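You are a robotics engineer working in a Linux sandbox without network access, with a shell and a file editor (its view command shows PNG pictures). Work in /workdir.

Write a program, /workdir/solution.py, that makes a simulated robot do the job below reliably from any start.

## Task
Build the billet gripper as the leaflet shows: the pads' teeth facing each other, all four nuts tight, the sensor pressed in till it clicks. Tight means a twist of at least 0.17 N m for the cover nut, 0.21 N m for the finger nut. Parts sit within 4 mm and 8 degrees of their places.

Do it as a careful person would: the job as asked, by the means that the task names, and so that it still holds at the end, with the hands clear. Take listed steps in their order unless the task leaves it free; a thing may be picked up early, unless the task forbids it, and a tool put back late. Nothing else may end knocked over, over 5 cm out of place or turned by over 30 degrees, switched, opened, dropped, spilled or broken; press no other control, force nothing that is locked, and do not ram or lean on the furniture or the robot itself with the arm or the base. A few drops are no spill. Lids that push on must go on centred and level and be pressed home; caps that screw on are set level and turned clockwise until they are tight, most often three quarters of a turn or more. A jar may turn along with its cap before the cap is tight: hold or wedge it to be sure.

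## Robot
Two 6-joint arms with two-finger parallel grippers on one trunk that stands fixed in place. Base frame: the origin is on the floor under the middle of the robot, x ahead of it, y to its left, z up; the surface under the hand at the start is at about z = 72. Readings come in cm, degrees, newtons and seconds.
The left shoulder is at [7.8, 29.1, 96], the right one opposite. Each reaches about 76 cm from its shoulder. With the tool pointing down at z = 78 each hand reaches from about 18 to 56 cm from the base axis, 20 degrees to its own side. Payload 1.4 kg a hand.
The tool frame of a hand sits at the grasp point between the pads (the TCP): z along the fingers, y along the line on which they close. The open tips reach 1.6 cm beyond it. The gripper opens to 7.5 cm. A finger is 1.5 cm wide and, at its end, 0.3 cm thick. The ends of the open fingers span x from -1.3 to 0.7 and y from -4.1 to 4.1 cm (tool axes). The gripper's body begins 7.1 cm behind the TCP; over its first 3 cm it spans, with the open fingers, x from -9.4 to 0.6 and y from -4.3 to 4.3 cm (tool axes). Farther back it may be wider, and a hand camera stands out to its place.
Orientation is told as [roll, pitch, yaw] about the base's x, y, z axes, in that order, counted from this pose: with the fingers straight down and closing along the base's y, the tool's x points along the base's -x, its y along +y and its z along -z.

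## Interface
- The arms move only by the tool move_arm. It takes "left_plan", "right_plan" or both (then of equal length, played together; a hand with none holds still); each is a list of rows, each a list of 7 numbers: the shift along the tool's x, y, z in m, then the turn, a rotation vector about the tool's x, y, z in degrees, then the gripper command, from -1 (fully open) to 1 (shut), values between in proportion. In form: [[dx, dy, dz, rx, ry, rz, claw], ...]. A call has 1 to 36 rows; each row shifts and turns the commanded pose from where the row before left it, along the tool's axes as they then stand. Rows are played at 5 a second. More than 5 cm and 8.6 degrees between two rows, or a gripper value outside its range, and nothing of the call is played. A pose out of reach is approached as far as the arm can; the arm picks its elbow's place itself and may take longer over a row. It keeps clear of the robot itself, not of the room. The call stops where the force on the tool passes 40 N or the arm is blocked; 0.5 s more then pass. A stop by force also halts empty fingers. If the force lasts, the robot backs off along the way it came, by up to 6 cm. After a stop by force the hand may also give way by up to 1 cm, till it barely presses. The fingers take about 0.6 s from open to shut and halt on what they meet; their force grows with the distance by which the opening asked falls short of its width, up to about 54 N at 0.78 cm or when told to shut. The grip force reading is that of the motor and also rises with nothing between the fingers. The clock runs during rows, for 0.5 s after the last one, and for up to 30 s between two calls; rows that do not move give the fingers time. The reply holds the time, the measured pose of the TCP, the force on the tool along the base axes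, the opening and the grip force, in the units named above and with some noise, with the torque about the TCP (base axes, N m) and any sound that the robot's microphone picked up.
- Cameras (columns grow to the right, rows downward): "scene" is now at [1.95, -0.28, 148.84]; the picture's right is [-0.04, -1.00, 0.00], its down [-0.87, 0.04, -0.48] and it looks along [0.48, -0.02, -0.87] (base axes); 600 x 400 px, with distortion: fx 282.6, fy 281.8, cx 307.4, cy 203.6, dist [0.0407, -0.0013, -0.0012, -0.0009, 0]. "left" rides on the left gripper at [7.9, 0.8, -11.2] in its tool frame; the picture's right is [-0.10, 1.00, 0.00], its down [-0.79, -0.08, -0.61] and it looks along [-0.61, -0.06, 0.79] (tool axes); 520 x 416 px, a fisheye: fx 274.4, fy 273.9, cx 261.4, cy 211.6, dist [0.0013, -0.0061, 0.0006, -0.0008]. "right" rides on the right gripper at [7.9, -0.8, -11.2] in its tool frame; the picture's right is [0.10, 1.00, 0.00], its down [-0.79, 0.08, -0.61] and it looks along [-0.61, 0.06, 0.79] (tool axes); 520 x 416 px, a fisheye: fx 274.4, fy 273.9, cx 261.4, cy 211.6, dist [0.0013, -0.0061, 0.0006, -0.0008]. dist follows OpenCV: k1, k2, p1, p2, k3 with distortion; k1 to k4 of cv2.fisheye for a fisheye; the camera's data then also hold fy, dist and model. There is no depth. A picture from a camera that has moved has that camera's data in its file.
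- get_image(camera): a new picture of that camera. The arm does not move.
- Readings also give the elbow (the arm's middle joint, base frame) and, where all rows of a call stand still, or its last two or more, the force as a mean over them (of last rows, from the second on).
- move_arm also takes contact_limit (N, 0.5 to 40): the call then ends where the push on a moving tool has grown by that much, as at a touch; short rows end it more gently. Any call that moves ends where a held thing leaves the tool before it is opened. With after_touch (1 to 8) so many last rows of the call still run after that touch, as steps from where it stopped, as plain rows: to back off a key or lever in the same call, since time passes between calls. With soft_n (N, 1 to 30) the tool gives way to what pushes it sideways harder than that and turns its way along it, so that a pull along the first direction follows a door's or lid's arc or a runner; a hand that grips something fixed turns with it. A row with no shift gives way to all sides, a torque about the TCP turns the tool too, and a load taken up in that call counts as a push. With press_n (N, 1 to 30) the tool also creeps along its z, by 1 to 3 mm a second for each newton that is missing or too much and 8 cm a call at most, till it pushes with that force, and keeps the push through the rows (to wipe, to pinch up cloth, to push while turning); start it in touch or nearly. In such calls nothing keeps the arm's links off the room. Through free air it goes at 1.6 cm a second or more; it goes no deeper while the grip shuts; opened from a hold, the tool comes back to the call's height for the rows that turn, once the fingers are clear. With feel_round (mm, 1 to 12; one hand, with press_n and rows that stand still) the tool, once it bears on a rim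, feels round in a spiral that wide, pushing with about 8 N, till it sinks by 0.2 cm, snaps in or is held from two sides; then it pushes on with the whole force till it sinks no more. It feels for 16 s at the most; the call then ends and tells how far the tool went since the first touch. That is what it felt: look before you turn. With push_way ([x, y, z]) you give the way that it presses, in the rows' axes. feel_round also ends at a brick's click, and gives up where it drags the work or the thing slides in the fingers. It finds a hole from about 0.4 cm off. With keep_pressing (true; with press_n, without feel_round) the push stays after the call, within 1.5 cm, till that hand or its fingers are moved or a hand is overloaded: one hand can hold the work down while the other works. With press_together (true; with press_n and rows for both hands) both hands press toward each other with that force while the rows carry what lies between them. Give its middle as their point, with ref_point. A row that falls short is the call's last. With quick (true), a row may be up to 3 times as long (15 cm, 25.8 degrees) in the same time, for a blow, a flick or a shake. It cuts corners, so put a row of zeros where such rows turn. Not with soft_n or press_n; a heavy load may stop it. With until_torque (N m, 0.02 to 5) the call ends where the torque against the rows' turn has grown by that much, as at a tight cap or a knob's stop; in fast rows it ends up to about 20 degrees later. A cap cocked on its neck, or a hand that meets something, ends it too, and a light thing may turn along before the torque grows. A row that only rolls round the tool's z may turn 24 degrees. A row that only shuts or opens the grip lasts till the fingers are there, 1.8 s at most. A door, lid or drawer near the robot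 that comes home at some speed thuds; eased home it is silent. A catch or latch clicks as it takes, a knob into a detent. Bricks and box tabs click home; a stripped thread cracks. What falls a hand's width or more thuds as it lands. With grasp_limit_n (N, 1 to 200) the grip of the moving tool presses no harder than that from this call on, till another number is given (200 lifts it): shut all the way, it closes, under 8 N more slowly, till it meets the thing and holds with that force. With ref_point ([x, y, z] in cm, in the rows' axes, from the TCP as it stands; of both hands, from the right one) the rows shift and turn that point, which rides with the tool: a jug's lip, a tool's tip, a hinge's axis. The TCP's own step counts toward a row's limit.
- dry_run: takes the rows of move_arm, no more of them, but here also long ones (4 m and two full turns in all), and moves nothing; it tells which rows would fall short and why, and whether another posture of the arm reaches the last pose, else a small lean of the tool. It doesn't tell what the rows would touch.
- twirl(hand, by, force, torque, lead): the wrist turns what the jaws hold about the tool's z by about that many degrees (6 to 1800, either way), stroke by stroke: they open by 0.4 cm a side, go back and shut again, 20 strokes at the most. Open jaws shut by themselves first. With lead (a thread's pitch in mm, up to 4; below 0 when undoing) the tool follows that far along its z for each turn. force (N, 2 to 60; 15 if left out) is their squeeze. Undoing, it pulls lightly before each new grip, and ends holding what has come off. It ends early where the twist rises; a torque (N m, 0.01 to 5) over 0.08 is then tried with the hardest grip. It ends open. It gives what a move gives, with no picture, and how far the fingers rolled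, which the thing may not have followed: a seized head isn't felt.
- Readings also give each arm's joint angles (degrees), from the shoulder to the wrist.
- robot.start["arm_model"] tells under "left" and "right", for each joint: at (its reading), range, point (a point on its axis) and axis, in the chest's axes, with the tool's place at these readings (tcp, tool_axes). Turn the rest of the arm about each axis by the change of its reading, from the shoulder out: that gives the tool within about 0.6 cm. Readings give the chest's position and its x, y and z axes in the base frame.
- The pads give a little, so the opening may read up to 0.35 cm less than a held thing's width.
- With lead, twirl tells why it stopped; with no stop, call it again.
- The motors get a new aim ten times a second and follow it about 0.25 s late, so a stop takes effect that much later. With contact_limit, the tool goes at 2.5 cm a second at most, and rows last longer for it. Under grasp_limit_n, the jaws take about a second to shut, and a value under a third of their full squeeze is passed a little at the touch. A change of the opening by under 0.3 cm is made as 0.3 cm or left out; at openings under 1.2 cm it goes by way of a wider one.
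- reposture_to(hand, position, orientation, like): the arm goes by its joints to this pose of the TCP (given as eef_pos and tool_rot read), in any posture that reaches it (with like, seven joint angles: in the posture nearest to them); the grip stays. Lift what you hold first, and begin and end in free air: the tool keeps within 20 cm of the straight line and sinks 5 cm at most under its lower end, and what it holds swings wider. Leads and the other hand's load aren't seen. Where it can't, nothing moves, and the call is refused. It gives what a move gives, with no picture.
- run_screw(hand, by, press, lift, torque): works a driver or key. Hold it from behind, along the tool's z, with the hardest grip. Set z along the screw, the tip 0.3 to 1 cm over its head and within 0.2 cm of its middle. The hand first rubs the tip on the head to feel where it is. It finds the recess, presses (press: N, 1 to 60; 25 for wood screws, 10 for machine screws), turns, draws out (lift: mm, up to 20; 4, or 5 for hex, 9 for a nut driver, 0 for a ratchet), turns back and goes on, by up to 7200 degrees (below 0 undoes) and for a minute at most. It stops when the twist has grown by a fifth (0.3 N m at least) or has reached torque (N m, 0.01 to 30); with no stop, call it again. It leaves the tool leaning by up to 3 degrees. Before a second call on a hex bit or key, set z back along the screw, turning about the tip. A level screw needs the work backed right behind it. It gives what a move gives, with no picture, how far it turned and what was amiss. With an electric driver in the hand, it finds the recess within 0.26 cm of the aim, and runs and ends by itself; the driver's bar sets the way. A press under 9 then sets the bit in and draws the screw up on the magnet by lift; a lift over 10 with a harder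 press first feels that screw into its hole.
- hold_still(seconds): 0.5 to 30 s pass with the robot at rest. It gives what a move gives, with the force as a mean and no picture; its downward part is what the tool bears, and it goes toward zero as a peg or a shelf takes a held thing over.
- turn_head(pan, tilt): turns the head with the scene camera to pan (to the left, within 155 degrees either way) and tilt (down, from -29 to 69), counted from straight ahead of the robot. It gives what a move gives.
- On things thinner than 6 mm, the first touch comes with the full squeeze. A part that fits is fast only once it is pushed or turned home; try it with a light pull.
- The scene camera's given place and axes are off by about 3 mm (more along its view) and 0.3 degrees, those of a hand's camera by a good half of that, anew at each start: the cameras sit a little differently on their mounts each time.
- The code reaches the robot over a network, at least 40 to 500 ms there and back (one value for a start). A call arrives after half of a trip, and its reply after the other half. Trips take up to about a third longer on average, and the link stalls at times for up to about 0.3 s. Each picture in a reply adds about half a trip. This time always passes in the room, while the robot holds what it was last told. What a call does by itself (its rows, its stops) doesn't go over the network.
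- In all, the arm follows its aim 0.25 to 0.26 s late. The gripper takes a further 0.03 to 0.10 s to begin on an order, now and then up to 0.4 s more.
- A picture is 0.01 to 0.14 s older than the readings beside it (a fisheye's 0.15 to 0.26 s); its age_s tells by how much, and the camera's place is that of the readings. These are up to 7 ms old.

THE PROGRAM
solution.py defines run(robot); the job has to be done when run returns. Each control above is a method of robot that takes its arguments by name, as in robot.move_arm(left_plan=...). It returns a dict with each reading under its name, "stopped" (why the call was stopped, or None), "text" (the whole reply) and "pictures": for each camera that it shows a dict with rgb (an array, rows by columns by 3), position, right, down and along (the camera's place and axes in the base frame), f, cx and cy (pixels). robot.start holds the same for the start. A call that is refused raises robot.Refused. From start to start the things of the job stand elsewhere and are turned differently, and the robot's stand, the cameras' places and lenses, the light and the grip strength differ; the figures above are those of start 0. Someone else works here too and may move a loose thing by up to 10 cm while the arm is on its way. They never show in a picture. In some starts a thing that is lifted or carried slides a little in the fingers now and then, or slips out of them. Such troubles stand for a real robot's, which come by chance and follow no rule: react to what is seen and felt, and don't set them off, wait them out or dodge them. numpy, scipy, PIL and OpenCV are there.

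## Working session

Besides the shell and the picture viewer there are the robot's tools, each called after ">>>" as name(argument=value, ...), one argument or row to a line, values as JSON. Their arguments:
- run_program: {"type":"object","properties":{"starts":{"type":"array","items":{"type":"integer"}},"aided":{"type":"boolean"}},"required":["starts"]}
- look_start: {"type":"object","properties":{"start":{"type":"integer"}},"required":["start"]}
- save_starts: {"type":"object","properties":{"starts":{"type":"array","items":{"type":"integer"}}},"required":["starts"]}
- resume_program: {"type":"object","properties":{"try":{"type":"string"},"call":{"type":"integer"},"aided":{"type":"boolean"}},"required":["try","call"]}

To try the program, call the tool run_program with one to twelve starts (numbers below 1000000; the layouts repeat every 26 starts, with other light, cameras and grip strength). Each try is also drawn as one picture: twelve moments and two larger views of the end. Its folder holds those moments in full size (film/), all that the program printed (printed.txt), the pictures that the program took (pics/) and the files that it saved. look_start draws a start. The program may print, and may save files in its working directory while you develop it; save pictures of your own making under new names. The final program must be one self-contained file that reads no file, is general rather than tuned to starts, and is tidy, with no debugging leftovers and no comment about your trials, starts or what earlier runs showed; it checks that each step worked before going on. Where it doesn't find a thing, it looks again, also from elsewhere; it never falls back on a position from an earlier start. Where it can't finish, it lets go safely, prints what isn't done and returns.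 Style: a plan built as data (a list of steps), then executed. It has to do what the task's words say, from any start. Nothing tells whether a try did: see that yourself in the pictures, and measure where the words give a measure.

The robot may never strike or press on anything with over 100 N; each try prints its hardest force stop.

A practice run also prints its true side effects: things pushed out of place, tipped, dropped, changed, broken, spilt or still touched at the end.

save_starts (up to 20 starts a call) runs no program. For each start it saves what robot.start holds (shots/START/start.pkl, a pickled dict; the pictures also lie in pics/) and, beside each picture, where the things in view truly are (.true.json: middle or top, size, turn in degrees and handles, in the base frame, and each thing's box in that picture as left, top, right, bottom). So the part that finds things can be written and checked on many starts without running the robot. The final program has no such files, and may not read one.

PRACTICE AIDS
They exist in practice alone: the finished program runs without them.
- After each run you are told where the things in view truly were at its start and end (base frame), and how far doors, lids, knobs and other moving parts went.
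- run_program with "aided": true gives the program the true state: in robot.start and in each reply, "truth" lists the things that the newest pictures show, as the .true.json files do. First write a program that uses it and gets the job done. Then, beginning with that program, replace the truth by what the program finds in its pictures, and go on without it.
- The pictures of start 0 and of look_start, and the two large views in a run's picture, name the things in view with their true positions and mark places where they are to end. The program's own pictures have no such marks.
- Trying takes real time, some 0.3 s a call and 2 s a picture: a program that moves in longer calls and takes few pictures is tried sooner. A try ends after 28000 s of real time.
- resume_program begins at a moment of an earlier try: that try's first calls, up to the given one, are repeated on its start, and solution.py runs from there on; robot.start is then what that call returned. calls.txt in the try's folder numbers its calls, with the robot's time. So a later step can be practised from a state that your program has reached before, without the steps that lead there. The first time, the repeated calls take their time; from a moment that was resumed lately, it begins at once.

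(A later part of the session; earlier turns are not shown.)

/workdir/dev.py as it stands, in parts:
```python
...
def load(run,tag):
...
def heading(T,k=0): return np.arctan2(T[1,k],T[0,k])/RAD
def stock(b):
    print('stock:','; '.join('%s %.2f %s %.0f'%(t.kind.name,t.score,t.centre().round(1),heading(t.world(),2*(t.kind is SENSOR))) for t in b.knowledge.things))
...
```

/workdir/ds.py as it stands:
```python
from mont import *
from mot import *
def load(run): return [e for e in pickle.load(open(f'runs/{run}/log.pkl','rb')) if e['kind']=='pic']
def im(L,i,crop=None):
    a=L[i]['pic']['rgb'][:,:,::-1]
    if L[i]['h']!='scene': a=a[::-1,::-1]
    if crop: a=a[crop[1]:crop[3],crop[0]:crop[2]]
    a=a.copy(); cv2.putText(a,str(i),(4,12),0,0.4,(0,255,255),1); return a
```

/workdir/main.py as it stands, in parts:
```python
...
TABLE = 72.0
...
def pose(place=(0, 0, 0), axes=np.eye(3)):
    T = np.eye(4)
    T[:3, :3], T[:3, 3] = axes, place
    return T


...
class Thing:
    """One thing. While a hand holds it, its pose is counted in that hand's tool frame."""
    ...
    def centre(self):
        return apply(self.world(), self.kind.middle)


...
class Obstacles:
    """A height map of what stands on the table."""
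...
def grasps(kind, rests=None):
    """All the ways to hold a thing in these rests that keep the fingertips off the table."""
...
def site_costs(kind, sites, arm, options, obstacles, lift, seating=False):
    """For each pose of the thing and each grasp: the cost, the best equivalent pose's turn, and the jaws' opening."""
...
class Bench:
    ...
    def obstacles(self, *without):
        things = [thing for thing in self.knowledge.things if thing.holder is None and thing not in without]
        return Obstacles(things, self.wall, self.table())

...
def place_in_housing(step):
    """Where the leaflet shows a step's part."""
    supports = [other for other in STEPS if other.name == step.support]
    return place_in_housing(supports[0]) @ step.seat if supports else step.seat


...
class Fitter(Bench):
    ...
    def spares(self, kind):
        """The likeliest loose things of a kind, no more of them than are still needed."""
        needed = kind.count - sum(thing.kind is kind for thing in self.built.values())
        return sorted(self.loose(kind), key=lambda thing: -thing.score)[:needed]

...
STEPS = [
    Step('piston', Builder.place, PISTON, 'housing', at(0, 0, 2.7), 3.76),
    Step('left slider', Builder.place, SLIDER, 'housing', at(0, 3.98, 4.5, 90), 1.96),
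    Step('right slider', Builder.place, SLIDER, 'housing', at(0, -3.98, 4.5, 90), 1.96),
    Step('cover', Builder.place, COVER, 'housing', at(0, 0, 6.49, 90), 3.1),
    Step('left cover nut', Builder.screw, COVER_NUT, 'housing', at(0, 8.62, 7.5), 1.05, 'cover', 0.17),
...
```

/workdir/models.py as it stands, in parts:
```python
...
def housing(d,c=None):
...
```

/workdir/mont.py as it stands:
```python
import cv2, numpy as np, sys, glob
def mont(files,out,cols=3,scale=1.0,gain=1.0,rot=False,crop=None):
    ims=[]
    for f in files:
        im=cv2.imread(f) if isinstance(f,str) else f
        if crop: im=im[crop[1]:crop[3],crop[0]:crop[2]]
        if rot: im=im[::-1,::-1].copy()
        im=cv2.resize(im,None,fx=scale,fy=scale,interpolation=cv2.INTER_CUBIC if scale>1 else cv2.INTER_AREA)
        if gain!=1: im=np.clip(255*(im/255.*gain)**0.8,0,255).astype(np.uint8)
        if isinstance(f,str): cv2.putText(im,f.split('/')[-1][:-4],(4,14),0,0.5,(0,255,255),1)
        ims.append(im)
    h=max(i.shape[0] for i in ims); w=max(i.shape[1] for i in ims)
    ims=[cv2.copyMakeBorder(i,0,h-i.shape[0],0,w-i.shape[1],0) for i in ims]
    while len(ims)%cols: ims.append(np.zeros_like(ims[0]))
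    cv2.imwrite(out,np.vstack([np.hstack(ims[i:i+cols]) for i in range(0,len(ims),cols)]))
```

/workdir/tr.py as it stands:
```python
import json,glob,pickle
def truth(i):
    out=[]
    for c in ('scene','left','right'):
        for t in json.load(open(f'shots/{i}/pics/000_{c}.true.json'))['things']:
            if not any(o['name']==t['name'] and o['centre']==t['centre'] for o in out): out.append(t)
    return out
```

```bash
cd /workdir; cat src/8_*.py src/9_*.py; cat ed.py t7.py t16.py
```

```text
# ---------------------------------------------------------------- nuts

TURNS = 6.2
PITCH = {COVER_NUT: 0.1, FINGER_NUT: 0.125}


class Stroke:
    """A hand's hold on a nut, and the headings through which it can turn it clockwise."""

    def __init__(self, arm, held, headings, costs, seat):
        self.arm, self.held, self.headings, self.costs, self.seat = arm, held, headings, costs, seat

    def tool(self, heading, height):
        return pose(self.seat()[:3, 3] + height * UP) @ turn('z', heading) @ self.held

    def sweep(self, start, end, height, lag=(0, 0, 0)):
        way = np.linspace(start, end, 2 + int(abs(end - start) / 7.6))[1:]
        why = self.arm.follow(*(self.arm.reading_for(pose(lag) @ self.tool(heading, height)) for heading in way))
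        if why:
            raise Trouble('the %s hand was stopped: %s' % (self.arm.name, why))


def plan_stroke(holds, span, seat, rise, obstacles):
    """Of these arms and tool poses in the nut's frame, the one that turns the nut far with little strain."""
    headings, best = np.arange(180, -181, -5), (-np.inf, None)
    for arm, held in holds:
        tools = np.array([pose(seat()[:3, 3]) @ turn('z', heading) @ held for heading in headings])
        costs = posture_cost(arm, tools, rise, 3.0)
        free = costs < 6
        free[free] = obstacles.clearance(tools[free], span + 0.9) > 0.02
        for limit in (1.5, 2, 2.5, 3, 4, 6):
            for first, last in np.flatnonzero(np.diff(np.r_[0, free & (costs < limit), 0])).reshape(-1, 2):
                merit = min(5 * (last - first - 1), 170) - 20 * limit
                if merit > best[0] and last - first > 5:
                    best = merit, Stroke(arm, held, headings[first:last], costs[first:last], seat)
    if best[1] is None:
        raise Trouble('there is no room to turn the nut')
    return best[1]


class Builder(Fitter):
    """Does the steps of the plan."""

    def get_ready(self):
        self.survey()
        self.built['housing'] = self.housing
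        for arm in self.arms:
            self.calibrate(arm)
            self.park(arm)
        trace('done', self, 0)

    def finish(self):
        """Leaves the hands empty and clear of the work."""
        try:
            if any(arm.load or arm.claw > 0.9 for arm in self.arms):
                self.recover()
            self.park(*self.arms)
        except (Trouble, self.robot.Refused) as trouble:
            print('The hands could not be put away: %s.' % trouble)

    def place(self, step, short=0.0):
        """Lowers a part onto its seat, or till it is this far short of it."""
        if self.reclaim(step, short):
            return
        carry = self.fetch(step)
        for _ in range(3):
            if self.insert(step, self.line_up(step, carry.arm, carry.target.thing), short + carry.grasp.grip.short):
                return self.leave(step, carry, short)
        raise Trouble('the %s does not go in' % step.name)

    def come_down(self, arm, thing, goal, opening):
        """Brings the open jaws down round a fitted part; `goal` gives the tool's pose from what is known by then."""
        arm.open_to(opening)
        self.travel(arm, shift(z=2.3) @ goal())
        self.look(arm, thing)
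        arm.settle(shift(z=2) @ goal(), within=(0.15, 0.4, 2))
        self.reach(arm, goal(), (0.15, 0.25, 2))

    def grip_fitted(self, thing, holds, width):
        """Grips a fitted part in the easiest and most upright of these ways; gives the arm."""
        obstacles, options, tools = self.obstacles(thing), [], thing.pose @ holds
        for arm in self.arms:
            costs = posture_cost(arm, tools, 2.5, 3.0) + np.abs(tilt_of(tools) - 10) / 8
            costs[obstacles.clearance(tools, width + 1.2) < 0.05] = np.inf
            options.append((costs.min(), arm.side, arm, holds[costs.argmin()]))
        cost, _, arm, held = min(options)
        trace('grip fitted', cost, arm.name, tilt_of(held))
        if not np.isfinite(cost):
            raise Trouble('the %s is out of reach' % thing.step.name)
        self.come_down(arm, thing, lambda: thing.pose @ held, width + 1.2)
        self.squeeze(arm, thing, width)
        return arm

    @staticmethod
    def squeeze(arm, thing, width, force=200):
        arm.set_jaws(0, grasp_limit_n=force)
        if not -0.45 < arm.opening - width < 0.25:
            raise Trouble('the jaws miss the %s' % thing.step.name)

    def fit_pad(self, step):
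        """Puts a pad on its finger, and by the pad turns the finger back as far as its nut has dragged it round."""
        self.place(step)
        pad, finger = self.built[step.name], self.built[step.support]
        holds = np.array([aim((0, 0, 1.1), heading, tilt) @ shift(z=-TIP) for heading in (90, -90) for tilt in range(-10, 56, 5)])
        for k in range(4):
            off = (inverse(self.housing.pose) @ pad.pose - place_in_housing(step))[1, 3]
            trace('pad off', off)
            if abs(off) < 0.2 + 0.04 * k:
                return
            arm = self.grip_fitted(pad, holds, 3.0)
            start, way = apply(arm.tool(), (0, 0, TIP)), -np.sign(off) * self.housing.pose[:3, 1]
            for force in np.arange(2, 14, 0.6):
                arm.push(force * way - 1.5 * UP)
                trace('straighten', force, apply(arm.tool(), (0, 0, TIP)) - start, arm.reply[arm.name + '_force'])
                if (apply(arm.tool(), (0, 0, TIP)) - start) @ way > abs(off) + 0.1 * (k + 1):
                    break
            arm.play(arm.q, pace=0.4)
            self.let_go(arm, 4.2)
            for thing, play in ((self.built[finger.step.support], 1.0), (finger, 2.0), (pad, 0.7)):
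                self.settle_in(thing, 0, 0.4, play)
            self.withdraw(arm)
            if not self.confirm(arm, pad):
                raise Trouble('the %s is not seen in its place' % step.name)
        raise Trouble('the %s stays off to one side' % step.name)

    def screw(self, step):
        """Puts a nut on its stud and tightens it."""
        if not self.reclaim(step, TURNS * PITCH[step.kind]):
            self.start_thread(step)
        self.tighten(step)

    @staticmethod
    def find_stud(aim_at, level):
        """Feels the stud's top with the nut held off centre, then taps about until the nut sinks lower than that."""
        aim_at.poise(level)
        felt = [aim_at.tap(level, (0, 0.4))]
        level = felt[0][2]
        for _ in range(24):
            felt.sort(key=lambda stop: stop[2])
            felt.append(aim_at.tap(level, felt.pop(0)[:2] if felt[0][2] < aim_at.rim - 0.24 else None))
            if felt[-1][2] < aim_at.rim - 0.24:
                return True
        return False

    def start_thread(self, step):
        carry = self.fetch(step)
        arm, nut, thread = carry.arm, carry.arm.load, TURNS * PITCH[step.kind]
        stroke = plan_stroke([(arm, inverse(nut.pose))], arm.width, lambda: shift(z=thread) @ self.seat(step), step.rise,
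                             self.obstacles())
        easiest = stroke.headings[np.argmin(stroke.costs - stroke.headings / 100)]
        trace('stroke', tilt_of(stroke.held), stroke.headings[[0, -1]], easiest)
        for _ in range(3):
            aim_at = self.line_up(step, arm, stroke.tool(easiest, 0) @ nut.pose)
            if self.find_stud(aim_at, step.rise):
                self.park(self.other(arm))
                stroke.held = inverse(nut.pose)
                stroke.sweep(easiest, stroke.headings[0], -0.4)
                stroke.sweep(*stroke.headings[[0, -1]], -0.6)
                low = aim_at.off()[2]
                trace('turned', aim_at.off())
                aim_at.swing(low + 1.5)
                trace('pulled', aim_at.off())
                if aim_at.off()[2] < low + 0.7:
                    return self.leave(step, carry, thread - 0.05)
            self.knowledge.loosen(nut, spread(0.3, 0, 0.3, 0, 2, 0))
        raise Trouble('the %s does not take the thread' % step.name)

    def tighten(self, step):
        nut, width, pitch = self.built[step.name], step.kind.grips[0].width, PITCH[step.kind]
        height = (inverse(self.seat(step)) @ nut.pose)[2, 3]
        self.settle_in(self.built[step.clamps], 0, 2)
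        holds = [(arm, shift(z=0.1) @ grasp.held) for arm in self.arms for grasp in grasps(step.kind) if -11 < tilt_of(grasp.held) < 56]
        stroke = plan_stroke(holds, width, lambda: self.seat(step), 2.5, self.obstacles(nut))
        arm, first, last = stroke.arm, stroke.headings[0], stroke.headings[-1]
        trace('stroke', arm.name, tilt_of(stroke.held), first, last, height)
        self.come_down(arm, nut, lambda: stroke.tool(first, height), width + 1.1)
        careful, lag = 0, np.zeros(3)
        for _ in range(int(10 * 360 / (first - last))):
            heading, force, tight = first, None, False
            while heading > last and not tight:
                if force != (200 if careful else 35):
                    force = 200 if careful else 35
                    self.squeeze(arm, nut, width, force)
                angle = min(heading - last, 4 if careful else max(15, 360 * (height / pitch - 0.7)))
                stroke.sweep(heading, heading - angle, height)
                heading, height = heading - angle, max(height - pitch * angle / 360, 0)
                trace('stroke', heading, height * 10, arm.opening, arm.twist(), arm.reply[arm.name + '_torque'], arm.miss(stroke.tool(heading, height), (0, 0, TIP))[:3])
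                tight = careful and arm.twist() > step.torque + 0.2
                careful = 6 if arm.twist() > 0.2 else max(careful - 1, 0)
                self.settle_in(nut, 0 if tight else height)
            self.let_go(arm, width + 1.1)
            if tight:
                self.settle_in(self.built[step.clamps], 0, 0.4, 2)
                self.withdraw(arm)
                if self.confirm(arm, nut):
                    return
                raise Trouble('the %s is stiff before it is down' % step.name)
            stroke.sweep(last, first, height, lag)
            lag += 0.7 * np.clip(arm.miss(stroke.tool(first, height), (0, 0, TIP))[:3], -0.4, 0.4)
            trace('start', arm.miss(stroke.tool(first, height), (0, 0, TIP))[:3])
            arm.settle(stroke.tool(first, height), within=(0.35, 0.4, 3), tries=3)
        raise Trouble('the %s does not get tight' % step.name)

    def press(self, step):
        """Stands the sensor in its bracket, then takes it from above and presses it in till it clicks."""
        self.place(step, 0.2)
        sensor, width = self.built[step.name], step.kind.grips[0].width
        holds = [aim((0, 0, 4.1), heading, tilt) @ shift(z=-TIP) for heading in range(-180, 180, 10) for tilt in range(-10, 51, 5)]
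        arm, clicked = self.grip_fitted(sensor, np.array(holds), width), False
        for force in range(4, 35, 3):
            arm.push(-force * UP)
            trace('push', force, arm.reply[arm.name + '_force'], arm.opening)
            if clicked:
                break
            clicked = 'snap' in arm.reply['text'] or 'click' in arm.reply['text']
        arm.play(arm.q, pace=0.4)
        self.let_go(arm, width + 1.2)
        self.settle_in(sensor, 0 if clicked else 0.2)
        self.withdraw(arm, 2.5)
        if not (clicked and self.confirm(arm, sensor)):
            raise Trouble('the sensor has not clicked in')

# ---------------------------------------------------------------- the plan

def at(x, y, z, heading=0):
    return shift(x, y, z) @ turn('z', heading)


# The seat is counted in the support's frame; `rise` is how far over it the part first meets the work.
Step = namedtuple('Step', 'name action kind support seat rise clamps torque', defaults=(None, 0))
STEPS = [
    Step('piston', Builder.place, PISTON, 'housing', at(0, 0, 2.7), 3.76),
    Step('left slider', Builder.place, SLIDER, 'housing', at(0, 3.98, 4.5, 90), 1.96),
    Step('right slider', Builder.place, SLIDER, 'housing', at(0, -3.98, 4.5, 90), 1.96),
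    Step('cover', Builder.place, COVER, 'housing', at(0, 0, 6.49, 90), 3.1),
    Step('left cover nut', Builder.screw, COVER_NUT, 'housing', at(0, 8.62, 7.5), 1.05, 'cover', 0.17),
    Step('right cover nut', Builder.screw, COVER_NUT, 'housing', at(0, -8.62, 7.5), 1.05, 'cover', 0.17),
    Step('left finger', Builder.place, FINGER, 'left slider', at(0, 3.96, 3.05, 180), 2.55),
    Step('right finger', Builder.place, FINGER, 'right slider', at(0, 3.96, 3.05, 180), 2.55),
    Step('left finger nut', Builder.screw, FINGER_NUT, 'left slider', at(0, 0, 4.55), 1.1, 'left finger', 0.21),
    Step('right finger nut', Builder.screw, FINGER_NUT, 'right slider', at(0, 0, 4.55), 1.1, 'right finger', 0.21),
    Step('left pad', Builder.fit_pad, PAD, 'left finger', at(0.41, -3.695, 0.55, 0), 1.15),
    Step('right pad', Builder.fit_pad, PAD, 'right finger', at(-0.41, -3.695, 0.55, 180), 1.15),
    Step('sensor', Builder.press, SENSOR, 'housing', at(-4.09, -8.22, 4.15), 1.69),
]


def persist(builder, action, tries=6):
    """Does something, and after each mishap tidies up and does it again."""
    for k in range(tries):
        try:
            if k:
                builder.recover()
            return action()
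        except (Trouble, builder.robot.Refused) as trouble:
            print('Trouble: %s.' % trouble)
            trace('trouble', builder)
    raise Trouble('gave up after %d tries' % tries)


def run(robot):
    builder, todo = Builder(robot), list(STEPS)
    try:
        persist(builder, builder.get_ready)
        persist(builder, lambda: builder.clear_for(STEPS))
        while todo:
            persist(builder, lambda: todo[0].action(builder, todo[0]))
            print('Done: %s.' % todo.pop(0).name)
            trace('done', builder, len(STEPS) - len(todo))
    except Trouble as trouble:
        print('Not done: %s (%s).' % (', '.join(step.name for step in todo), trouble))
    builder.finish()
def sub(f,a,b,n=1):
    import glob
    f=glob.glob('/workdir/src/%s*'%f)[0] if isinstance(f,int) else f
    s=open(f).read(); assert a in s,(f,a); open(f,'w').write(s.replace(a,b,n))
def between(f,a,z,b):
    import glob
    f=glob.glob('/workdir/src/%s*'%f)[0] if isinstance(f,int) else f
    s=open(f).read(); i=s.index(a); j=s.index(z,i+1) if z else len(s); open(f,'w').write(s[:i]+b+s[j:])
import pickle,sys,json,time
import main
from main import *
from tr import truth
NM={'wedge piston':PISTON,'cover plate':COVER,'jaw slider':SLIDER,'gripper finger':FINGER,'toothed pad':PAD,'cover nut':COVER_NUT,'finger nut':FINGER_NUT,'jaw sensor':SENSOR}
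H=pickle.load(open('H.pkl','rb'))
class R:
    class Refused(Exception): pass
    def get_image(s,camera): return s.start
    def reposture_to(s,**k): raise s.Refused()
def world(i,seed=None):
    r=R(); r.start=pickle.load(open(f'shots/{i}/start.pkl','rb')); b=Builder(r); K=b.knowledge
    h=H[i].copy(); h[2,3]=72; b.housing=K.add(HOUSING,h); b.housing.fitted=True; b.built['housing']=b.housing; b.map_table(b.picture(None))
    m=np.zeros(EXTENT,np.uint8); fill(m,np.argwhere(b.top),1); bk,lf,_=np.moveaxis(apply(inverse(h),places()),-1,0); fr=bk[b.top].min(); b.top=((m>0)|((bk>fr)&(bk<15)&(np.abs(lf)<48)))&~b.paper
    K.add(BLOCK,h@shift(-4.3,-33))
    if seed is not None:
        g=np.random.default_rng(seed+100*i)
        for a in b.arms: K.errors[a.slot][:6]=g.normal(size=6)*Knowledge.ARM_SIGMAS[0]
    for t in truth(i):
        if t['name'] in NM: k=NM[t['name']]; K.add(k,at(*t['centre'][:2],72,t['yaw']-90*(k is SENSOR))@k.rests[0])
    return b
def where(b,t): return 'at %s r%.0f yaw%.0f rel%s'%(t.centre()[:2].round(),min(np.hypot(*(t.centre()-shoulder(g))[:2]) for g in(1,-1)),np.arctan2(*t.pose[1::-1,2*(t.kind is SENSOR)])/RAD,apply(inverse(b.housing.pose),t.centre())[:2].round())
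if __name__=='__main__':
  seed=None if sys.argv[1]=='-' else int(sys.argv[1])
  for i in map(int,sys.argv[2:]):
    b=world(i,seed); K=b.knowledge; t0=time.time(); out=[]
    for s in STEPS:
        k=s.kind; c=[(t,b.plan(t,s)) for t in b.loose(k)]
        if not c: out.append(k.name+' unseen'); t=K.add(k,np.eye(4))
        else:
            t,p=min(c,key=lambda x:x[1].cost if x[1] else 999)
            if p is None:
                ob=b.obstacles(t); a=[site_costs(k,[t.pose],a,grasps(k),ob,2.5)[0].min() for a in b.arms]; e=[site_costs(k,[b.seat(s)],a,grasps(k),ob,s.rise+.3)[0].min() for a in b.arms]
                o2=Obstacles([b.housing],[],72); c=[site_costs(k,[t.pose],a,grasps(k),o2,2.5)[0].min() for a in b.arms]
                out.append('**%s NONE src %.1f (alone %.1f) seat %.1f %s**'%(k.name,min(a),min(c),min(e),where(b,t)))
            else:
                rm=min(p.arm.room_at(p.source.tool),p.arm.room_at(shift(z=2.5)@p.source.tool))
                if p.cost>12 or joints(p.arm.side,p.source.tool)[2]<40: out.append('%s %s%s t%.0f c%.0f q3=%.0f g%.1f r%.0f;'%(k.name,p.arm.name[0].upper(),'' if p.final else '~',tilt_of(p.source.tool),p.cost,joints(p.arm.side,p.source.tool)[2],p.grasp.grip.cost,np.hypot(*(t.centre()-shoulder(p.arm.side))[:2])))
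        t.pose=b.seat(s); t.fitted=True; t.step=s; b.built[s.name]=t
    print(i,' '.join(out),'%.0fs'%(time.time()-t0),flush=True)
from t7 import *
np.set_printoptions(precision=1,suppress=True,linewidth=200)
for i in (18,3,4,5,8,9,21):
  for seed in (1,):
    b=world(i,seed)
    for s in STEPS[:3]:
        t=b.loose(s.kind)[0] if b.loose(s.kind) else b.knowledge.add(s.kind,np.eye(4)); t.pose=b.seat(s); t.fitted=True; t.step=s; b.built[s.name]=t
    s=STEPS[3]; t=b.loose(COVER)[0]; out=[]
    for k in range(4):
        p=b.plan(t,s)
        if not p: out.append('NONE spots %d'%sum(map(len,b.free_spots(t,COVER.rests)))); break
        out.append('%s c%.0f %s t%.0f q3 %.0f/%.0f -> %s yaw %.0f;'%(p.arm.name,p.cost,p.grasp.grip[:2],tilt_of(p.source.tool),joints(p.arm.side,p.source.tool)[2],joints(p.arm.side,p.target.tool)[2],p.target.thing[:2,3],np.arctan2(*p.target.thing[1::-1,0])/RAD))
        if p.final: break
        t.pose=p.target.thing
    print(i,seed,*out,flush=True)
```

```bash
cd /workdir; head -c 3500 runs/046_start15/log.txt; echo; grep -n "Trouble" runs/046_start15/log.txt; echo ----; grep -n -B12 -A6 "Trouble" runs/046_start25/log.txt | head -60; head -c 1500 runs/046_start25/log.txt
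```

```text
  #13 l sees housing q0.75 n634 blur 24.9 surprise 3.7
  #25 l sees housing q0.74 n542 blur 1.7 surprise 4.0
  #29 r sees housing q0.74 n575 blur 23.4 surprise 4.5
  #37 r sees housing q0.71 n352 blur 1.8 surprise 3.8
== saved 0 at call 43 time 88.4 real 95
stock: housing 1.00 [52.4 12.8 76.2] -1; cover 0.86 [36.5 50.6 72.4] 168; finger nut 0.83 [ 30.5 -23.5  72.6] 0; pad 0.82 [34.  -7.2 72.7] 24; piston 0.82 [31.7 32.2 75.3] 0; cover nut 0.81 [ 47.2 -13.1  72.6] 0; pad 0.80 [54.6 32.2 72.7] 120; cover nut 0.75 [63.4 14.5 72.6] 0; finger 0.73 [33.7 12.8 72.7] -52; finger 0.69 [53.3 45.7 72.7] -178; finger nut 0.68 [58.8  8.7 72.6] 0; block 0.67 [ 47.2 -18.5  72.9] 176; sensor 0.66 [49.7 -3.9 72.7] -10; slider 0.61 [75.3 -5.1 74.7] 93; slider 0.59 [57.1 -4.3 74.7] 87
#45 carry sensor left 8.55 relay Grip(point=(0, 0, 3.3), across=0, width=1.42, cost=0, skew=0, short=0) 29.01 29.0
  #47 l sees sensor q0.12 n129 blur 1.2 surprise 1.9
#49 carry piston left -0.54 final Grip(point=(0, 0, 5.4), across=0, width=1.1, cost=0, skew=0, short=0) 20.01 19.98
#56 pick miss [ 0.02  0.   -0.1   0.27  0.28 -0.21]
#57 closed 1.1 1.1
#60 hover [-0.05  0.53  5.04  0.42  0.39  0.64]
#61 watch [True] [0.01 0.68 5.09 0.7  0.57 0.79]
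#64 watch [True, True] [-0.01  0.63  5.12  0.72  0.78  0.66]
#67 watch [True, True] [ 0.35  0.21  4.82 -0.16 -0.07  0.46]
#69 poise [0.1 0.1]
#72 tap [0. 0.] [0.   0.04 0.17] [0.24 0.05 0.24] [-0.07  0.16  2.92  0.7   1.3   0.24]
#73 down [ 0.12  0.09  2.02  0.22 -0.01  0.29]
#74 pushed [-0.04  0.12  1.47  0.26  0.39  0.31]
#75 pushed [-0.08  0.05  0.98  0.26  0.68  0.23]
#76 pushed [0.12 0.06 0.09 0.46 0.74 0.4 ]
Done: piston.
== saved 1 at call 80 time 153.0 real 168
   TRUE wedge piston [50.8, 14.0, 78.2] -62.0 0
  #84 l sees housing q0.73 n153 blur 2.4 surprise 5.0
#84 carry slider left 1.83 final Grip(point=(0, 0, 3.05), across=90, width=2.74, cost=0, skew=0, short=0) 40.03 39.98
  #90 l sees housing q0.71 n108 blur 1.5 surprise 4.0
#94 pick miss [ 0.17  0.02  0.2   0.42 -1.29  0.55]
#95 closed 2.74 2.74
   #96 move_arm: ['stopped in row 6 (left hand): the held thing left the tool; the commanded pose is now the measured one']
Trouble: the left hand was stopped: stopped in row 6 (left hand): the held thing left the tool; the commanded pose is now the measured one.
== saved t98 at call 98 time 183.6 real 204
  #106 l sees housing q0.17 n361 blur 1.7 surprise 4.8
#106 carry slider left 2.91 final Grip(point=(0, 0, 3.05), across=90, width=2.74, cost=0, skew=0, short=0) 45.01 44.98
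  #108 l sees slider q0.31 n246 blur 3.2 surprise 1.9
  #110 l sees housing q0.33 n196 blur 2.2 surprise 8.2
#110 carry slider left 2.29 final Grip(point=(0, 0, 3.05), across=90, width=2.74, cost=0, skew=0, short=0) 45.03 44.98
  #112 l sees slider q0.39 n206 blur 2.9 surprise 9.6
#114 carry slider left 1.55 final Grip(point=(0, 0, 3.05), across=90, width=2.74, cost=0, skew=0, short=0) 40.03 39.98
#123 pick miss [-0.02  0.06  0.11  1.26 -0.51  0.64]
#124 closed 2.74 2.74
#127 hover [-0.15  0.04  3.39 -0.05  0.34  0.15]
#128 watch [True] [-0.08 -0.1   3.47 -0.01  0.18  0.1 ]
#131 watch [True, True] [-0.1  -0.06  3.39  0.08  0.31  0.23]
#134 watch [True, True] [-0.21  0.1   2.6   0.45  0.7  -0.03]
#135 poise [0.08 0.09]
#138 tap [0. 0.] [ 0.05  0.04 -0.1 ] [ 0.2   0.02 -0.11] [-0.01  0.09  1.4   0.31  0.97 -0.11]
#139 down [ 0.04  0.03  0.    0.08  0.15 -0.05]
Done: left slider.
== saved 2 at call 143 time 283.4 real 368
   TRUE jaw slider [74.9, -5.6, 74.
31:Trouble: the left hand was stopped: stopped in row 6 (left hand): the held thing left the tool; the commanded pose is now the measured one.
325:Trouble: no finger nut is within reach.
327:Trouble: no finger nut is within reach.
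329:Trouble: no finger nut is within reach.
331:Trouble: no finger nut is within reach.
333:Trouble: no finger nut is within reach.
335:Trouble: no finger nut is within reach.
----
44-#120 closed 2.13 2.1
45-#123 hover [-0.06 -0.21  3.14 -0.28  0.59 -0.37]
46-#124 watch [True] [ 0.04 -0.23  3.21 -0.11  0.31 -0.36]
47-#127 watch [True, True] [-0.04 -0.25  3.15 -0.32  0.43 -0.38]
48-#130 watch [True, True] [-0.08 -0.23  2.58 -0.16  0.34 -0.36]
49-#131 poise [0.08 0.09]
50-#137 tap [0. 0.] [-0.1  -0.06 -0.22] [ 0.13  0.02 -0.18] [-0.1  -0.09  1.36  0.18  0.92 -0.18]
51-#138 down [-0.05 -0.09 -0.02  0.2   0.36 -0.25]
52-Done: right slider.
53-== saved 3 at call 142 time 262.9 real 242
54-   TRUE jaw slider [52.3, -5.5, 79.4] 45.0 0
55-   TRUE jaw slider [46.5, -11.3, 79.4] 45.0 0
56:Trouble: no cover is within reach.
57-== saved t146 at call 146 time 273.6 real 259
58:Trouble: no cover is within reach.
59-== saved t153 at call 153 time 294.6 real 296
60:Trouble: no cover is within reach.
61-== saved t160 at call 160 time 314.8 real 330
62:Trouble: no cover is within reach.
63-== saved t167 at call 167 time 334.9 real 359
64:Trouble: no cover is within reach.
65-== saved t174 at call 174 time 354.9 real 384
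66:Trouble: no cover is within reach.
67-== saved t181 at call 181 time 374.9 real 407
68-Not done: cover, left cover nut, right cover nut, left finger, right finger, left finger nut, right finger nut, left pad, right pad, sensor (gave up after 6 tries).
  #13 l sees housing q0.36 n571 blur 25.2 surprise 3.1
  #15 l sees housing q0.74 n442 blur 20.6 surprise 4.0
  #17 l sees housing q0.77 n588 blur 3.1 surprise 4.5
  #29 r sees housing q0.71 n553 blur 24.4 surprise 5.4
  #29 r sees housing q0.71 n553 blur 24.7 surprise 5.3
  #33 r sees housing q0.70 n376 blur 2.1 surprise 4.7
  #33 r sees housing q0.70 n376 blur 3.3 surprise 3.9
  #37 r sees housing q0.76 n527 blur 2.1 surprise 3.8
  #41 r sees housing q0.73 n580 blur 1.4 surprise 3.6
== saved 0 at call 43 time 100.8 real 82
stock: housing 1.00 [48.8 -7.4 76.4] -44; finger nut 0.87 [ 43.6 -27.2  72.8] 0; finger nut 0.85 [35.9 -5.  72.8] 0; cover 0.84 [67.3 -5.3 72.5] 70; piston 0.83 [38.7  6.1 75.4] 0; pad 0.83 [47.   4.6 72.8] 50; cover nut 0.80 [30.  -8.3 72.7] 0; finger 0.76 [50.  18.1 72.9] 114; finger 0.75 [63.2 15.4 72.9] 105; block 0.73 [ 23.3 -28.8  73.1] 134; slider 0.69 [ 56.1 -18.8  74.8] 166; sensor 0.68 [ 25.1 -12.2  72.8] 57; slider 0.62 [ 35.3 -32.3  74.8] 16; cover 0.49 [ 16.4 -22.5  72.5] 90
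#45 carry piston right -0.66 final Grip(point=(0, 0, 5.4), across=0, width=1.1, cost=0, skew=0, short=0) 15.02 15.01
#51 pick miss [-0.01  0.02  0.03 -0.28 -0.46  0.12]
#52 closed 1.09 1.1
#55 hover [ 0.03  0.27  5.12  0.05 -0.06  0.2 ]
#56 watch [True] [ 0.1   0.39  5.22  0.25 -0.29  0.25]
  #59 l sees piston(held) q0.64 n46 blur 1.1 surprise 4.5
#59 watch [True, True] [-0.14  0.21  5.56  0.26  0.04  0.16]
#62 watch [True, True] [-0.17 -0.03  4.3  -0.37 -0.22  0.09]
#63 
```

>>> look_start(
  start=15,
)

```text
time: 0.0
left_eef_pos: [25.7, 29.48, 101.71]
left_tool_rot: [-0.6, 1.2, -0.2]
left_force: [0.0, -0.2, -0.5]
left_torque: [0.02, -0.01, 0.0]
left_opening: 7.5
left_gripper_force: 0.1
left_joint angles: [0.8, -5.2, 0.0, 101.4, 85.0, 89.4, 0.7]
left_elbow: [5.6, 29.99, 122.29]
right_eef_pos: [30.72, -38.0, 99.68]
right_tool_rot: [-0.6, 0.5, -0.2]
right_force: [0.2, 0.2, -0.9]
right_torque: [0.0, -0.01, 0.01]
right_opening: 7.5
right_gripper_force: 0.0
right_joint angles: [-15.0, 6.9, 0.0, 93.5, 79.9, 90.8, -14.7]
right_elbow: [11.01, -31.3, 122.22]
chest position: [-0.02, -0.0, 96.0]
chest axes: [[1.0, 0.0, 0.0], [0.0, 1.0, 0.0], [0.0, 0.0, 1.0]]
head pan, tilt: [27.8, 60.8]
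pictures: runs/047_start15/pics/000_scene.png, runs/047_start15/pics/000_right.png, runs/047_start15/pics/000_left.png
```

View /workdir/runs/047_start15/pics/000_scene.png

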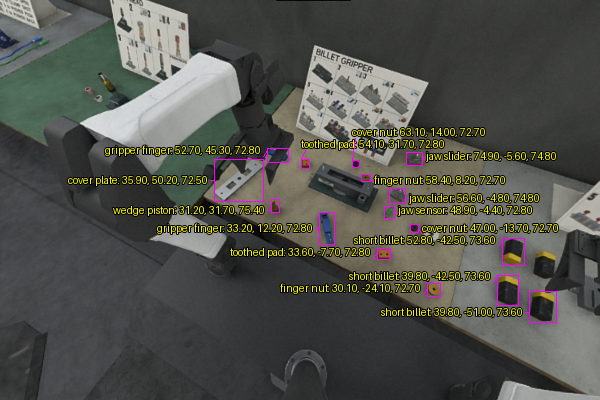

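```bash
cd /workdir; cat > t25.py <<'E'
from dev import *
b=load('046_start15','0'); stock(b); print(b.housing.pose[:3,3])
for k,step in enumerate(STEPS):
    coming = [Thing(early.kind, b.housing.pose @ place_in_housing(early), None) for early in STEPS[:k]]
    for thing in b.spares(step.kind):
        later = Obstacles([b.housing] + coming, b.wall, TABLE)
        print(step.name, thing.centre().round(1), [round(site_costs(thing.kind, [thing.pose], arm, grasps(thing.kind), later, 2.5)[0].min(),1) for arm in b.arms],[round(site_costs(thing.kind, [thing.pose], arm, grasps(thing.kind), b.obstacles(thing), 2.5)[0].min(),1) for arm in b.arms])
E
python t25.py; sed -n 318,328p runs/046_start15/log.txt; cat shots/15/pics/000_scene.true.json | head -c 2500
```

```text
stock: housing 1.00 [52.4 12.8 76.2] -1; cover 0.86 [36.5 50.6 72.4] 168; finger nut 0.83 [ 30.5 -23.5  72.6] 0; pad 0.82 [34.  -7.2 72.7] 24; piston 0.82 [31.7 32.2 75.3] 0; cover nut 0.81 [ 47.2 -13.1  72.6] 0; pad 0.80 [54.6 32.2 72.7] 120; cover nut 0.75 [63.4 14.5 72.6] 0; finger 0.73 [33.7 12.8 72.7] -52; finger 0.69 [53.3 45.7 72.7] -178; finger nut 0.68 [58.8  8.7 72.6] 0; block 0.67 [ 47.2 -18.5  72.9] 176; sensor 0.66 [49.7 -3.9 72.7] -10; slider 0.61 [75.3 -5.1 74.7] 93; slider 0.59 [57.1 -4.3 74.7] 87
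[52.39 12.82 71.97]
piston [31.7 32.2 75.3] [np.float64(0.0), np.float64(1.4)] [np.float64(0.0), np.float64(1.4)]
left slider [75.3 -5.1 74.7] [np.float64(inf), np.float64(4.4)] [np.float64(inf), np.float64(4.4)]
left slider [57.1 -4.3 74.7] [np.float64(1.1), np.float64(0.5)] [np.float64(1.1), np.float64(0.5)]
right slider [75.3 -5.1 74.7] [np.float64(inf), np.float64(4.4)] [np.float64(inf), np.float64(4.4)]
right slider [57.1 -4.3 74.7] [np.float64(1.1), np.float64(0.5)] [np.float64(1.1), np.float64(0.5)]
cover [36.5 50.6 72.4] [np.float64(0.2), np.float64(inf)] [np.float64(0.2), np.float64(inf)]
left cover nut [ 47.2 -13.1  72.6] [np.float64(0.4), np.float64(0.0)] [np.float64(0.4), np.float64(0.0)]
left cover nut [63.4 14.5 72.6] [np.float64(1.8), np.float64(inf)] [np.float64(1.5), np.float64(inf)]
right cover nut [ 47.2 -13.1  72.6] [np.float64(0.4), np.float64(0.0)] [np.float64(0.4), np.float64(0.0)]
right cover nut [63.4 14.5 72.6] [np.float64(1.8), np.float64(inf)] [np.float64(1.5), np.float64(inf)]
left finger [33.7 12.8 72.7] [np.float64(0.3), np.float64(0.1)] [np.float64(0.3), np.float64(0.1)]
left finger [53.3 45.7 72.7] [np.float64(0.5), np.float64(inf)] [np.float64(0.5), np.float64(inf)]
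right finger [33.7 12.8 72.7] [np.float64(0.3), np.float64(0.1)] [np.float64(0.3), np.float64(0.1)]
right finger [53.3 45.7 72.7] [np.float64(0.5), np.float64(inf)] [np.float64(0.5), np.float64(inf)]
left finger nut [ 30.5 -23.5  72.6] [np.float64(0.3), np.float64(0.0)] [np.float64(0.3), np.float64(0.0)]
left finger nut [58.8  8.7 72.6] [np.float64(inf), np.float64(inf)] [np.float64(inf), np.float64(inf)]
right finger nut [ 30.5 -23.5  72.6] [np.float64(0.3), np.float64(0.0)] [np.float64(0.3), np.float64(0.0)]
right finger nut [58.8  8.7 72.6] [np.float64(inf), np.float64(inf)] [np.float64(inf), np.float64(inf)]
left pad [34.  -7.2 72.7] [np.float64(0.0), np.float64(0.2)] [np.float64(0.0), np.float64(0.2)]
left pad [54.6 32.2 72.7] [np.float64(0.1), np.float64(inf)] [np.float64(0.1), np.float64(inf)]
right pad [34.  -7.2 72.7] [np.float64(0.0), np.float64(0.2)] [np.float64(0.0), np.float64(0.2)]
right pad [54.6 32.2 72.7] [np.float64(0.1), np.float64(inf)] [np.float64(0.1), np.float64(inf)]
sensor [49.7 -3.9 72.7] [np.float64(inf), np.float64(inf)] [np.float64(0.4), np.float64(0.2)]
#738 stroke 65 0.57 3.09 0.13 [0.08, 0.09, 0.16] [ 0.09 -0.01 -0.12]
#739 stroke 50 0.51 3.06 0.28 [0.1, 0.05, 0.24] [ 0.15  0.02 -0.09]
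#741 stroke 46 0.5 3.02 0.41 [0.1, 0.06, 0.42] [ 0.15  0.03 -0.08]
Done: left finger nut.
== saved 9 at call 745 time 1459.5 real 938
   TRUE finger nut [58.4, 8.2, 72.7] 38.0 0
   TRUE finger nut [50.8, 18.1, 81.9] 155.0 0
Trouble: no finger nut is within reach.
== saved t747 at call 747 time 1463.3 real 940
Trouble: no finger nut is within reach.
== saved t754 at call 754 time 1478.3 real 947
{"time_s": 0.0, "things": [{"name": "wedge piston", "centre": [31.2, 31.7, 75.4], "size": [2.5, 2.5, 6.8], "yaw": -16.0, "tilt": 0, "foot_top_z": [72.0, 78.8], "box": [271, 199, 279, 212]}, {"name": "cover plate", "centre": [35.9, 50.2, 72.5], "size": [20.0, 5.6, 1.0], "yaw": 168.0, "tilt": 0, "foot_top_z": [72.0, 73.0], "box": [214, 159, 263, 201]}, {"name": "jaw slider", "centre": [74.9, -5.6, 74.8], "size": [4.9, 2.5, 5.6], "yaw": -64.0, "tilt": 0, "foot_top_z": [72.0, 77.6], "box": [406, 152, 422, 165]}, {"name": "gripper finger", "centre": [33.2, 12.2, 72.8], "size": [2.8, 11.1, 1.7], "yaw": -52.0, "tilt": 0, "foot_top_z": [72.0, 73.7], "box": [319, 212, 334, 244]}, {"name": "toothed pad", "centre": [54.1, 31.7, 72.8], "size": [3.0, 3.4, 1.6], "yaw": 121.0, "tilt": 0, "foot_top_z": [72.0, 73.6], "box": [301, 159, 309, 168]}, {"name": "jaw slider", "centre": [56.6, -4.8, 74.8], "size": [4.9, 2.5, 5.6], "yaw": 82.0, "tilt": 0, "foot_top_z": [72.0, 77.6], "box": [389, 188, 405, 203]}, {"name": "gripper finger", "centre": [52.7, 45.3, 72.8], "size": [2.8, 11.1, 1.7], "yaw": -179.0, "tilt": 0, "foot_top_z": [72.0, 73.7], "box": [267, 148, 288, 162]}, {"name": "toothed pad", "centre": [33.6, -7.7, 72.8], "size": [3.0, 3.4, 1.6], "yaw": 27.0, "tilt": 0, "foot_top_z": [72.0, 73.6], "box": [377, 248, 390, 259]}, {"name": "cover nut", "centre": [47.0, -13.7, 72.7], "size": [2.4, 2.4, 1.4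], "yaw": -18.0, "tilt": 0, "foot_top_z": [72.0, 73.4], "box": [410, 224, 418, 232]}, {"name": "finger nut", "centre": [58.4, 8.2, 72.7], "size": [3.2, 3.2, 1.5], "yaw": 38.0, "tilt": 0, "foot_top_z": [72.0, 73.5], "box": [361, 174, 370, 181]}, {"name": "cover nut", "centre": [63.1, 14.0, 72.7], "size": [2.4, 2.4, 1.4], "yaw": 20.0, "tilt": 0, "foot_top_z": [72.0, 73.4], "box": [352, 160, 359, 167]}, {"name": "finger nut", "centre": [30.1, -24.1, 72.7], "size": [3.2, 3.2, 1.5], "yaw": 115.0, "tilt": 0, "foot_top_z": [72.0, 73.5], "box": [427, 283, 440, 296]}, {"name": "jaw sensor", "centre": [48.9, -4.4, 72.8], "size": [1.7, 1.7, 5.1], "yaw": -100.0, "tilt": 94, "foot_top_z": [71.8, 73.8], "box": [384, 206, 394, 218]}, {"name": "short billet", "centre": [39.8, -42.5, 73.6], "size": [3.3, 7.0, 3.3], "yaw": -87.0, "tilt": 0, "foot_top_z": [72.0, 75.3], "box": [497, 275, 518, 305]}, {"name": "short billet", "centre": [39.8, -51.0, 73.6], "size": [3.3, 7.0, 3.3], "yaw": -94.0, "tilt": 0, "foot_top_z": [72.0, 75.3], "box": [529, 291, 556, 322]}, {"name": "short billet", "centre": [52
```

```bash
cd /workdir; ls runs/046_start15/m | head -20; python - <<'E'
from dev import *
import glob
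from mont import mont
H=pickle.load(open('H.pkl','rb'))
for r in sorted(glob.glob('runs/046_start*'))+sorted(glob.glob('runs/045_start*')):
    try: b=load(r[5:],'0')
    except Exception as e: print(r,e); continue
    i=int(r.split('start')[1])
    print(r, (b.housing.pose[:3,3]-H[i][:3,3]).round(2), round(heading(b.housing.pose)-heading(H[i]),1), b.knowledge.errors[:6], b.knowledge.errors[30:36], b.knowledge.errors[60:63])
mont(sorted(glob.glob('runs/046_start15/m/00[0-2]*'))[:6],'v.png',3)
E
```

```text
0011_housing.jpg
0013_housing.jpg
0015_housing.jpg
0017_housing.jpg
0019_housing.jpg
0021_housing.jpg
0023_housing.jpg
0025_housing.jpg
0029_housing.jpg
0031_housing.jpg
0033_housing.jpg
0035_housing.jpg
0037_housing.jpg
0039_housing.jpg
0041_housing.jpg
0045_housing.jpg
0045_sensor.jpg
0047_housing.jpg
0047_sensor.jpg
0049_housing.jpg
runs/046_start12 [ 0.09 -0.08  0.03] 0.7 [-1.   -0.04 -0.07  1.3  -1.42  0.15] [ 1.26 -0.57  0.15 -0.34  2.63 -1.48] [ 0.04 -0.07  0.06]
runs/046_start13 [ 0.64 -0.15  0.11] -0.2 [ 0.68 -0.69  0.2  -0.49 -0.06 -2.73] [ 0.14  0.46 -0.64  1.93  1.91 -0.85] [ 0.06 -0.2  -0.08]
runs/046_start14 [ 1.03 -1.2  -0.09] -1.3 [ 0.81 -0.67  0.19 -3.56 -1.06 -0.13] [-0.74 -0.02  0.03 -0.5   1.87  0.25] [ 0.43 -0.18  0.25]
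runs/046_start15 [ 1.11 -1.81 -0.03] -0.8 [ 1.42 -0.56 -0.24 -3.9   0.72  3.44] [-2.12 -0.04  0.26 -0.78 -1.01 -1.24] [ 0.57 -0.12  0.15]
runs/046_start16 [ 0.58 -0.06  0.11] -0.6 [ 0.25 -0.37  0.16 -1.4   0.76 -2.41] [-0.68 -0.58  0.08 -1.24 -1.37  1.51] [-0.13 -0.13  0.1 ]
runs/046_start17 [-0.86  0.22  0.37] -0.3 [-1.   -0.19 -0.27  2.81 -1.76  2.29] [-0.51 -0.49 -0.1   3.15 -0.37 -1.  ] [-0.15  0.17 -0.39]
runs/046_start18 [-0.3   1.09  0.16] 1.4 [-2.61  1.16 -1.52  5.36 -2.65 -3.73] [ 1.3  -0.99  0.5  -0.59  0.14 -1.77] [-0.28  0.07 -0.63]
runs/046_start19 [ 0.5  -0.36 -0.19] -0.5 [-0.16 -0.49  0.68 -1.4  -0.4   3.3 ] [-2.77  1.87 -2.05  3.25 -2.02 -2.97] [ 0.1  -0.19  0.22]
runs/046_start20 [0.45 1.4  0.13] 1.0 [-2.08 -0.11 -0.23  0.54 -1.83 -1.09] [ 0.96 -1.22  0.45 -3.23  0.18  2.59] [-0.36 -0.16 -0.08]
runs/046_start21 [-1.05 -0.13  0.25] -0.2 [-0.15 -0.91  0.02  1.45 -0.66 -1.76] [-0.59  0.   -0.4   2.67 -0.45 -0.97] [ 0.07  0.17 -0.17]
runs/046_start23 [-2.17 -1.    0.31] -0.5 [-0.1  -0.75  0.22  1.34 -1.1   1.65] [-0.07  0.21 -0.34  3.63  2.03  2.06] [ 0.12  0.52 -0.33]
runs/046_start25 [-0.86  0.83  0.13] 1.4 [-0.4   0.68 -1.11  4.91  2.17 -3.71] [ 2.09 -1.17  1.14 -1.14  2.09 -0.63] [-0.07  0.17 -0.47]
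runs/045_start1 [ 0.34 -0.24 -0.03] 0.1 [-0.32 -0.41  0.14 -1.02 -0.89 -1.11] [-0.11 -0.27  0.03 -0.49  0.44 -0.17] [ 0.08 -0.11 -0.09]
runs/045_start3 [-0.64  0.75  0.35] 0.7 [-0.65  0.65 -1.1   4.16  0.92 -1.23] [ 0.34 -0.85  0.22  1.01 -0.63  0.71] [-0.17  0.09 -0.57]
runs/045_start5 [-0.85 -0.27  0.12] 0.1 [-0.87 -0.04 -0.14  2.33 -1.11  0.34] [-0.43 -0.26  0.35  1.48 -1.48 -1.83] [ 0.06  0.19 -0.32]
runs/045_start7 [0.45 1.01 0.09] 2.0 [-1.8  -0.41  0.19  0.66  0.07  0.65] [ 1.31 -0.12 -0.68 -2.22 -0.09 -2.21] [-0.22 -0.16  0.04]
runs/045_start8 [ 0.03  0.2  -0.14] 0.8 [ 0.55 -0.51  0.66 -1.05  3.05 -0.47] [-0.19 -0.38  0.44 -1.71 -2.03 -0.77] [-0.03 -0.09  0.16]
runs/045_start9 [-0.7   0.17  0.03] 0.4 [-1.02 -0.22  0.24  1.27 -3.24 -1.43] [-0.18  0.08  0.1   1.36  0.18 -3.21] [ 0.04  0.15 -0.17]
```

View /workdir/v.png

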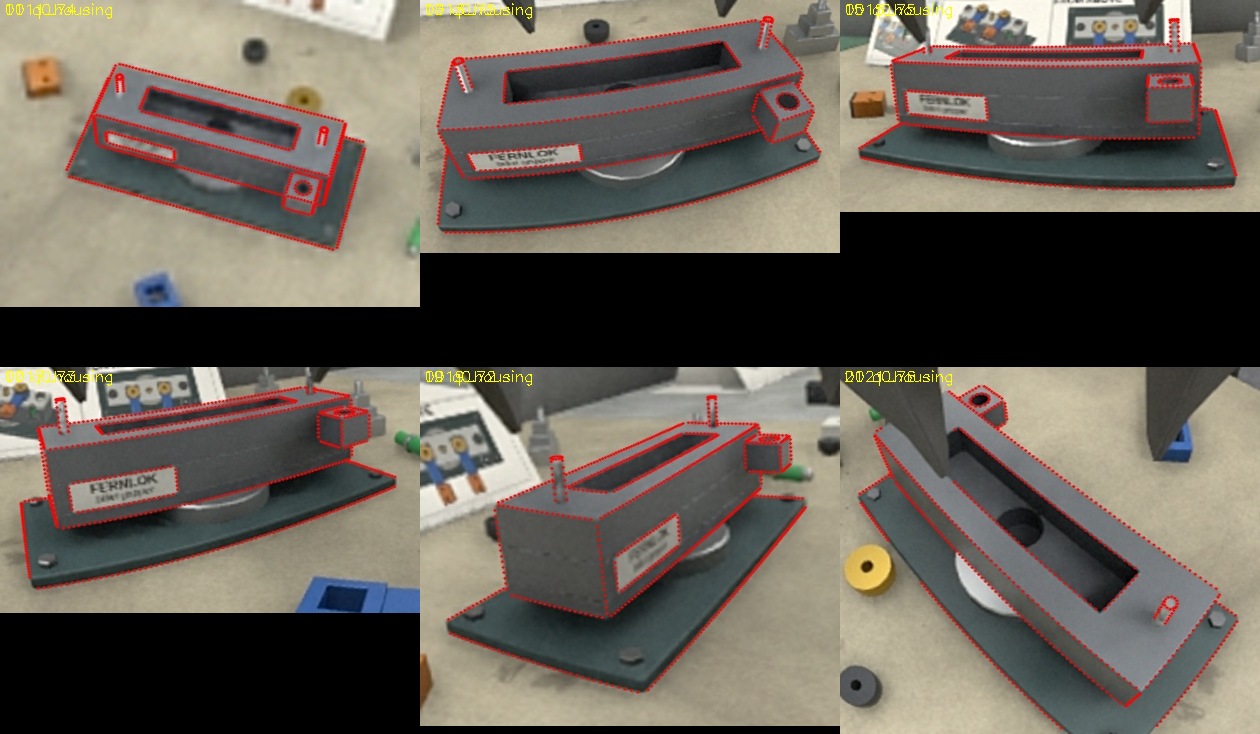

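```bash
cd /workdir; cat ba.py | head -60; ls runs | wc -l; du -sh runs; ls runs/*/meas.pkl | wc -l
```

```text
from ds import *
from models import *
np.set_printoptions(precision=2,suppress=True,linewidth=170)
def tool(e): h=e['h']; return TT(e['r'][h+'_eef_pos'],rpy2R(e['r'][h+'_tool_rot']))
def occl(e,pic): return [(gripper(e['r'][e['h']+'_opening']),inv(pic.T)@tool(e),0.2)]
def bundle(views,make,d,fixed=(),sigs=(2,1.5,1,1,0.7,0.7,0.7,0.7),prior=None):
    keys=[k for k in d if k not in fixed]; cnt=make(d).made; d=dict(d); d0=dict(d)
    for sig in sigs:
        m=make(d,cnt); ms=[make({**d,k:d[k]+1e-3},cnt) for k in keys]; n=len(keys); D=[]
        for v in views:
            pic,T=v['pic'],v['T']; P,uv,nn,ok,dens=sample(pic,m,T,v['occ']); eye=inv(T)[:3,3]
            Jd=np.stack([((pic.proj(app(T,a.edges(eye)[0]))-uv)*nn).sum(1)*1e3 for a in ms],1)[ok]
            P,uv,nn,dens=P[ok],uv[ok],nn[ok],dens[ok]
            J=np.stack([((pic.proj(app(T@ex(e*1e-4),P))-uv)*nn).sum(1)*1e4 for e in np.eye(6)],1)
            D.append((J,Jd,dens,*peaks(*profiles(pic,uv,nn,np.ceil(2.5*sig+1)))))
        x=np.zeros(n+6*len(views))
        for it in range(4):
            H=np.eye(len(x))*1e-3; b=np.zeros(len(x)); H[:n,:n]+=np.eye(n)*10; b[:n]=10*np.array([d0[k]-d[k] for k in keys])
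            for k,(J,Jd,dens,pos,st) in enumerate(D):
                ix=np.r_[np.arange(n),n+6*k+np.arange(6)]; A=np.c_[Jd,J]; y,w=assign(pos,st,A@x[ix],sig); W=w*dens/sig**2
                H[np.ix_(ix,ix)]+=A.T@(A*W[:,None]); b[ix]+=A.T@(W*y); views[k]['q']=(w*dens).sum()/dens.sum(); views[k]['rms']=np.sqrt((W*(y-A@x[ix])**2).sum()/W.sum())
                if prior is not None:
                    j=ix[n:]; H[np.ix_(j,j)]+=prior; b[j]-=prior@lg(inv(views[k]['T0'])@views[k]['T'])
            x=np.linalg.solve(H,b)
        for i,k in enumerate(keys): d[k]+=x[i]
        for k,v in enumerate(views): v['T']=v['T']@ex(x[n+6*k:n+6*k+6])
    sd=np.sqrt(np.diag(np.linalg.inv(H))[:n])
    print({k:round(float(v),3) for k,v in d.items()}); print(' sd',dict(zip(keys,sd.round(3).tolist())))
    return d
if __name__=='__main__':
    L=load('006_start0'); m=housing(DH); views=[]; H0=planar(51,-1,72,0)
    for i,e in enumerate(L):
        if e['h']=='scene' or 25<i<45 or i>69: continue
        pic=Pic(e['pic']); occ=occl(e,pic); T0=inv(pic.T)@H0
        c=[slide(pic,m,T0@ex([0,0,0,0,0,np.radians(a)]),occ,25) for a in(-4,0,4)]; s,T=max(c,key=lambda a:a[0])
        T,Lm,q,n=fit(pic,m,T,T0,info(2,2,2,5,5,5),occ)
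        views.append(dict(pic=pic,T=T,occ=occ,i=i,e=e)); 
    d=bundle(views,housing,DH,fixed=('l','ph')); m=housing(d)
    print([(v['i'],round(float(v['q']),2),round(float(v['rms']),2)) for v in views])
    mont([draw(v['pic'],[(m,v['T'])],v['occ'],520) for v in views[::5]],'v/a.png')
    pickle.dump([(v['i'],v['T']) for v in views],open('hT.pkl','wb'))
76
3.0G	runs
49
```

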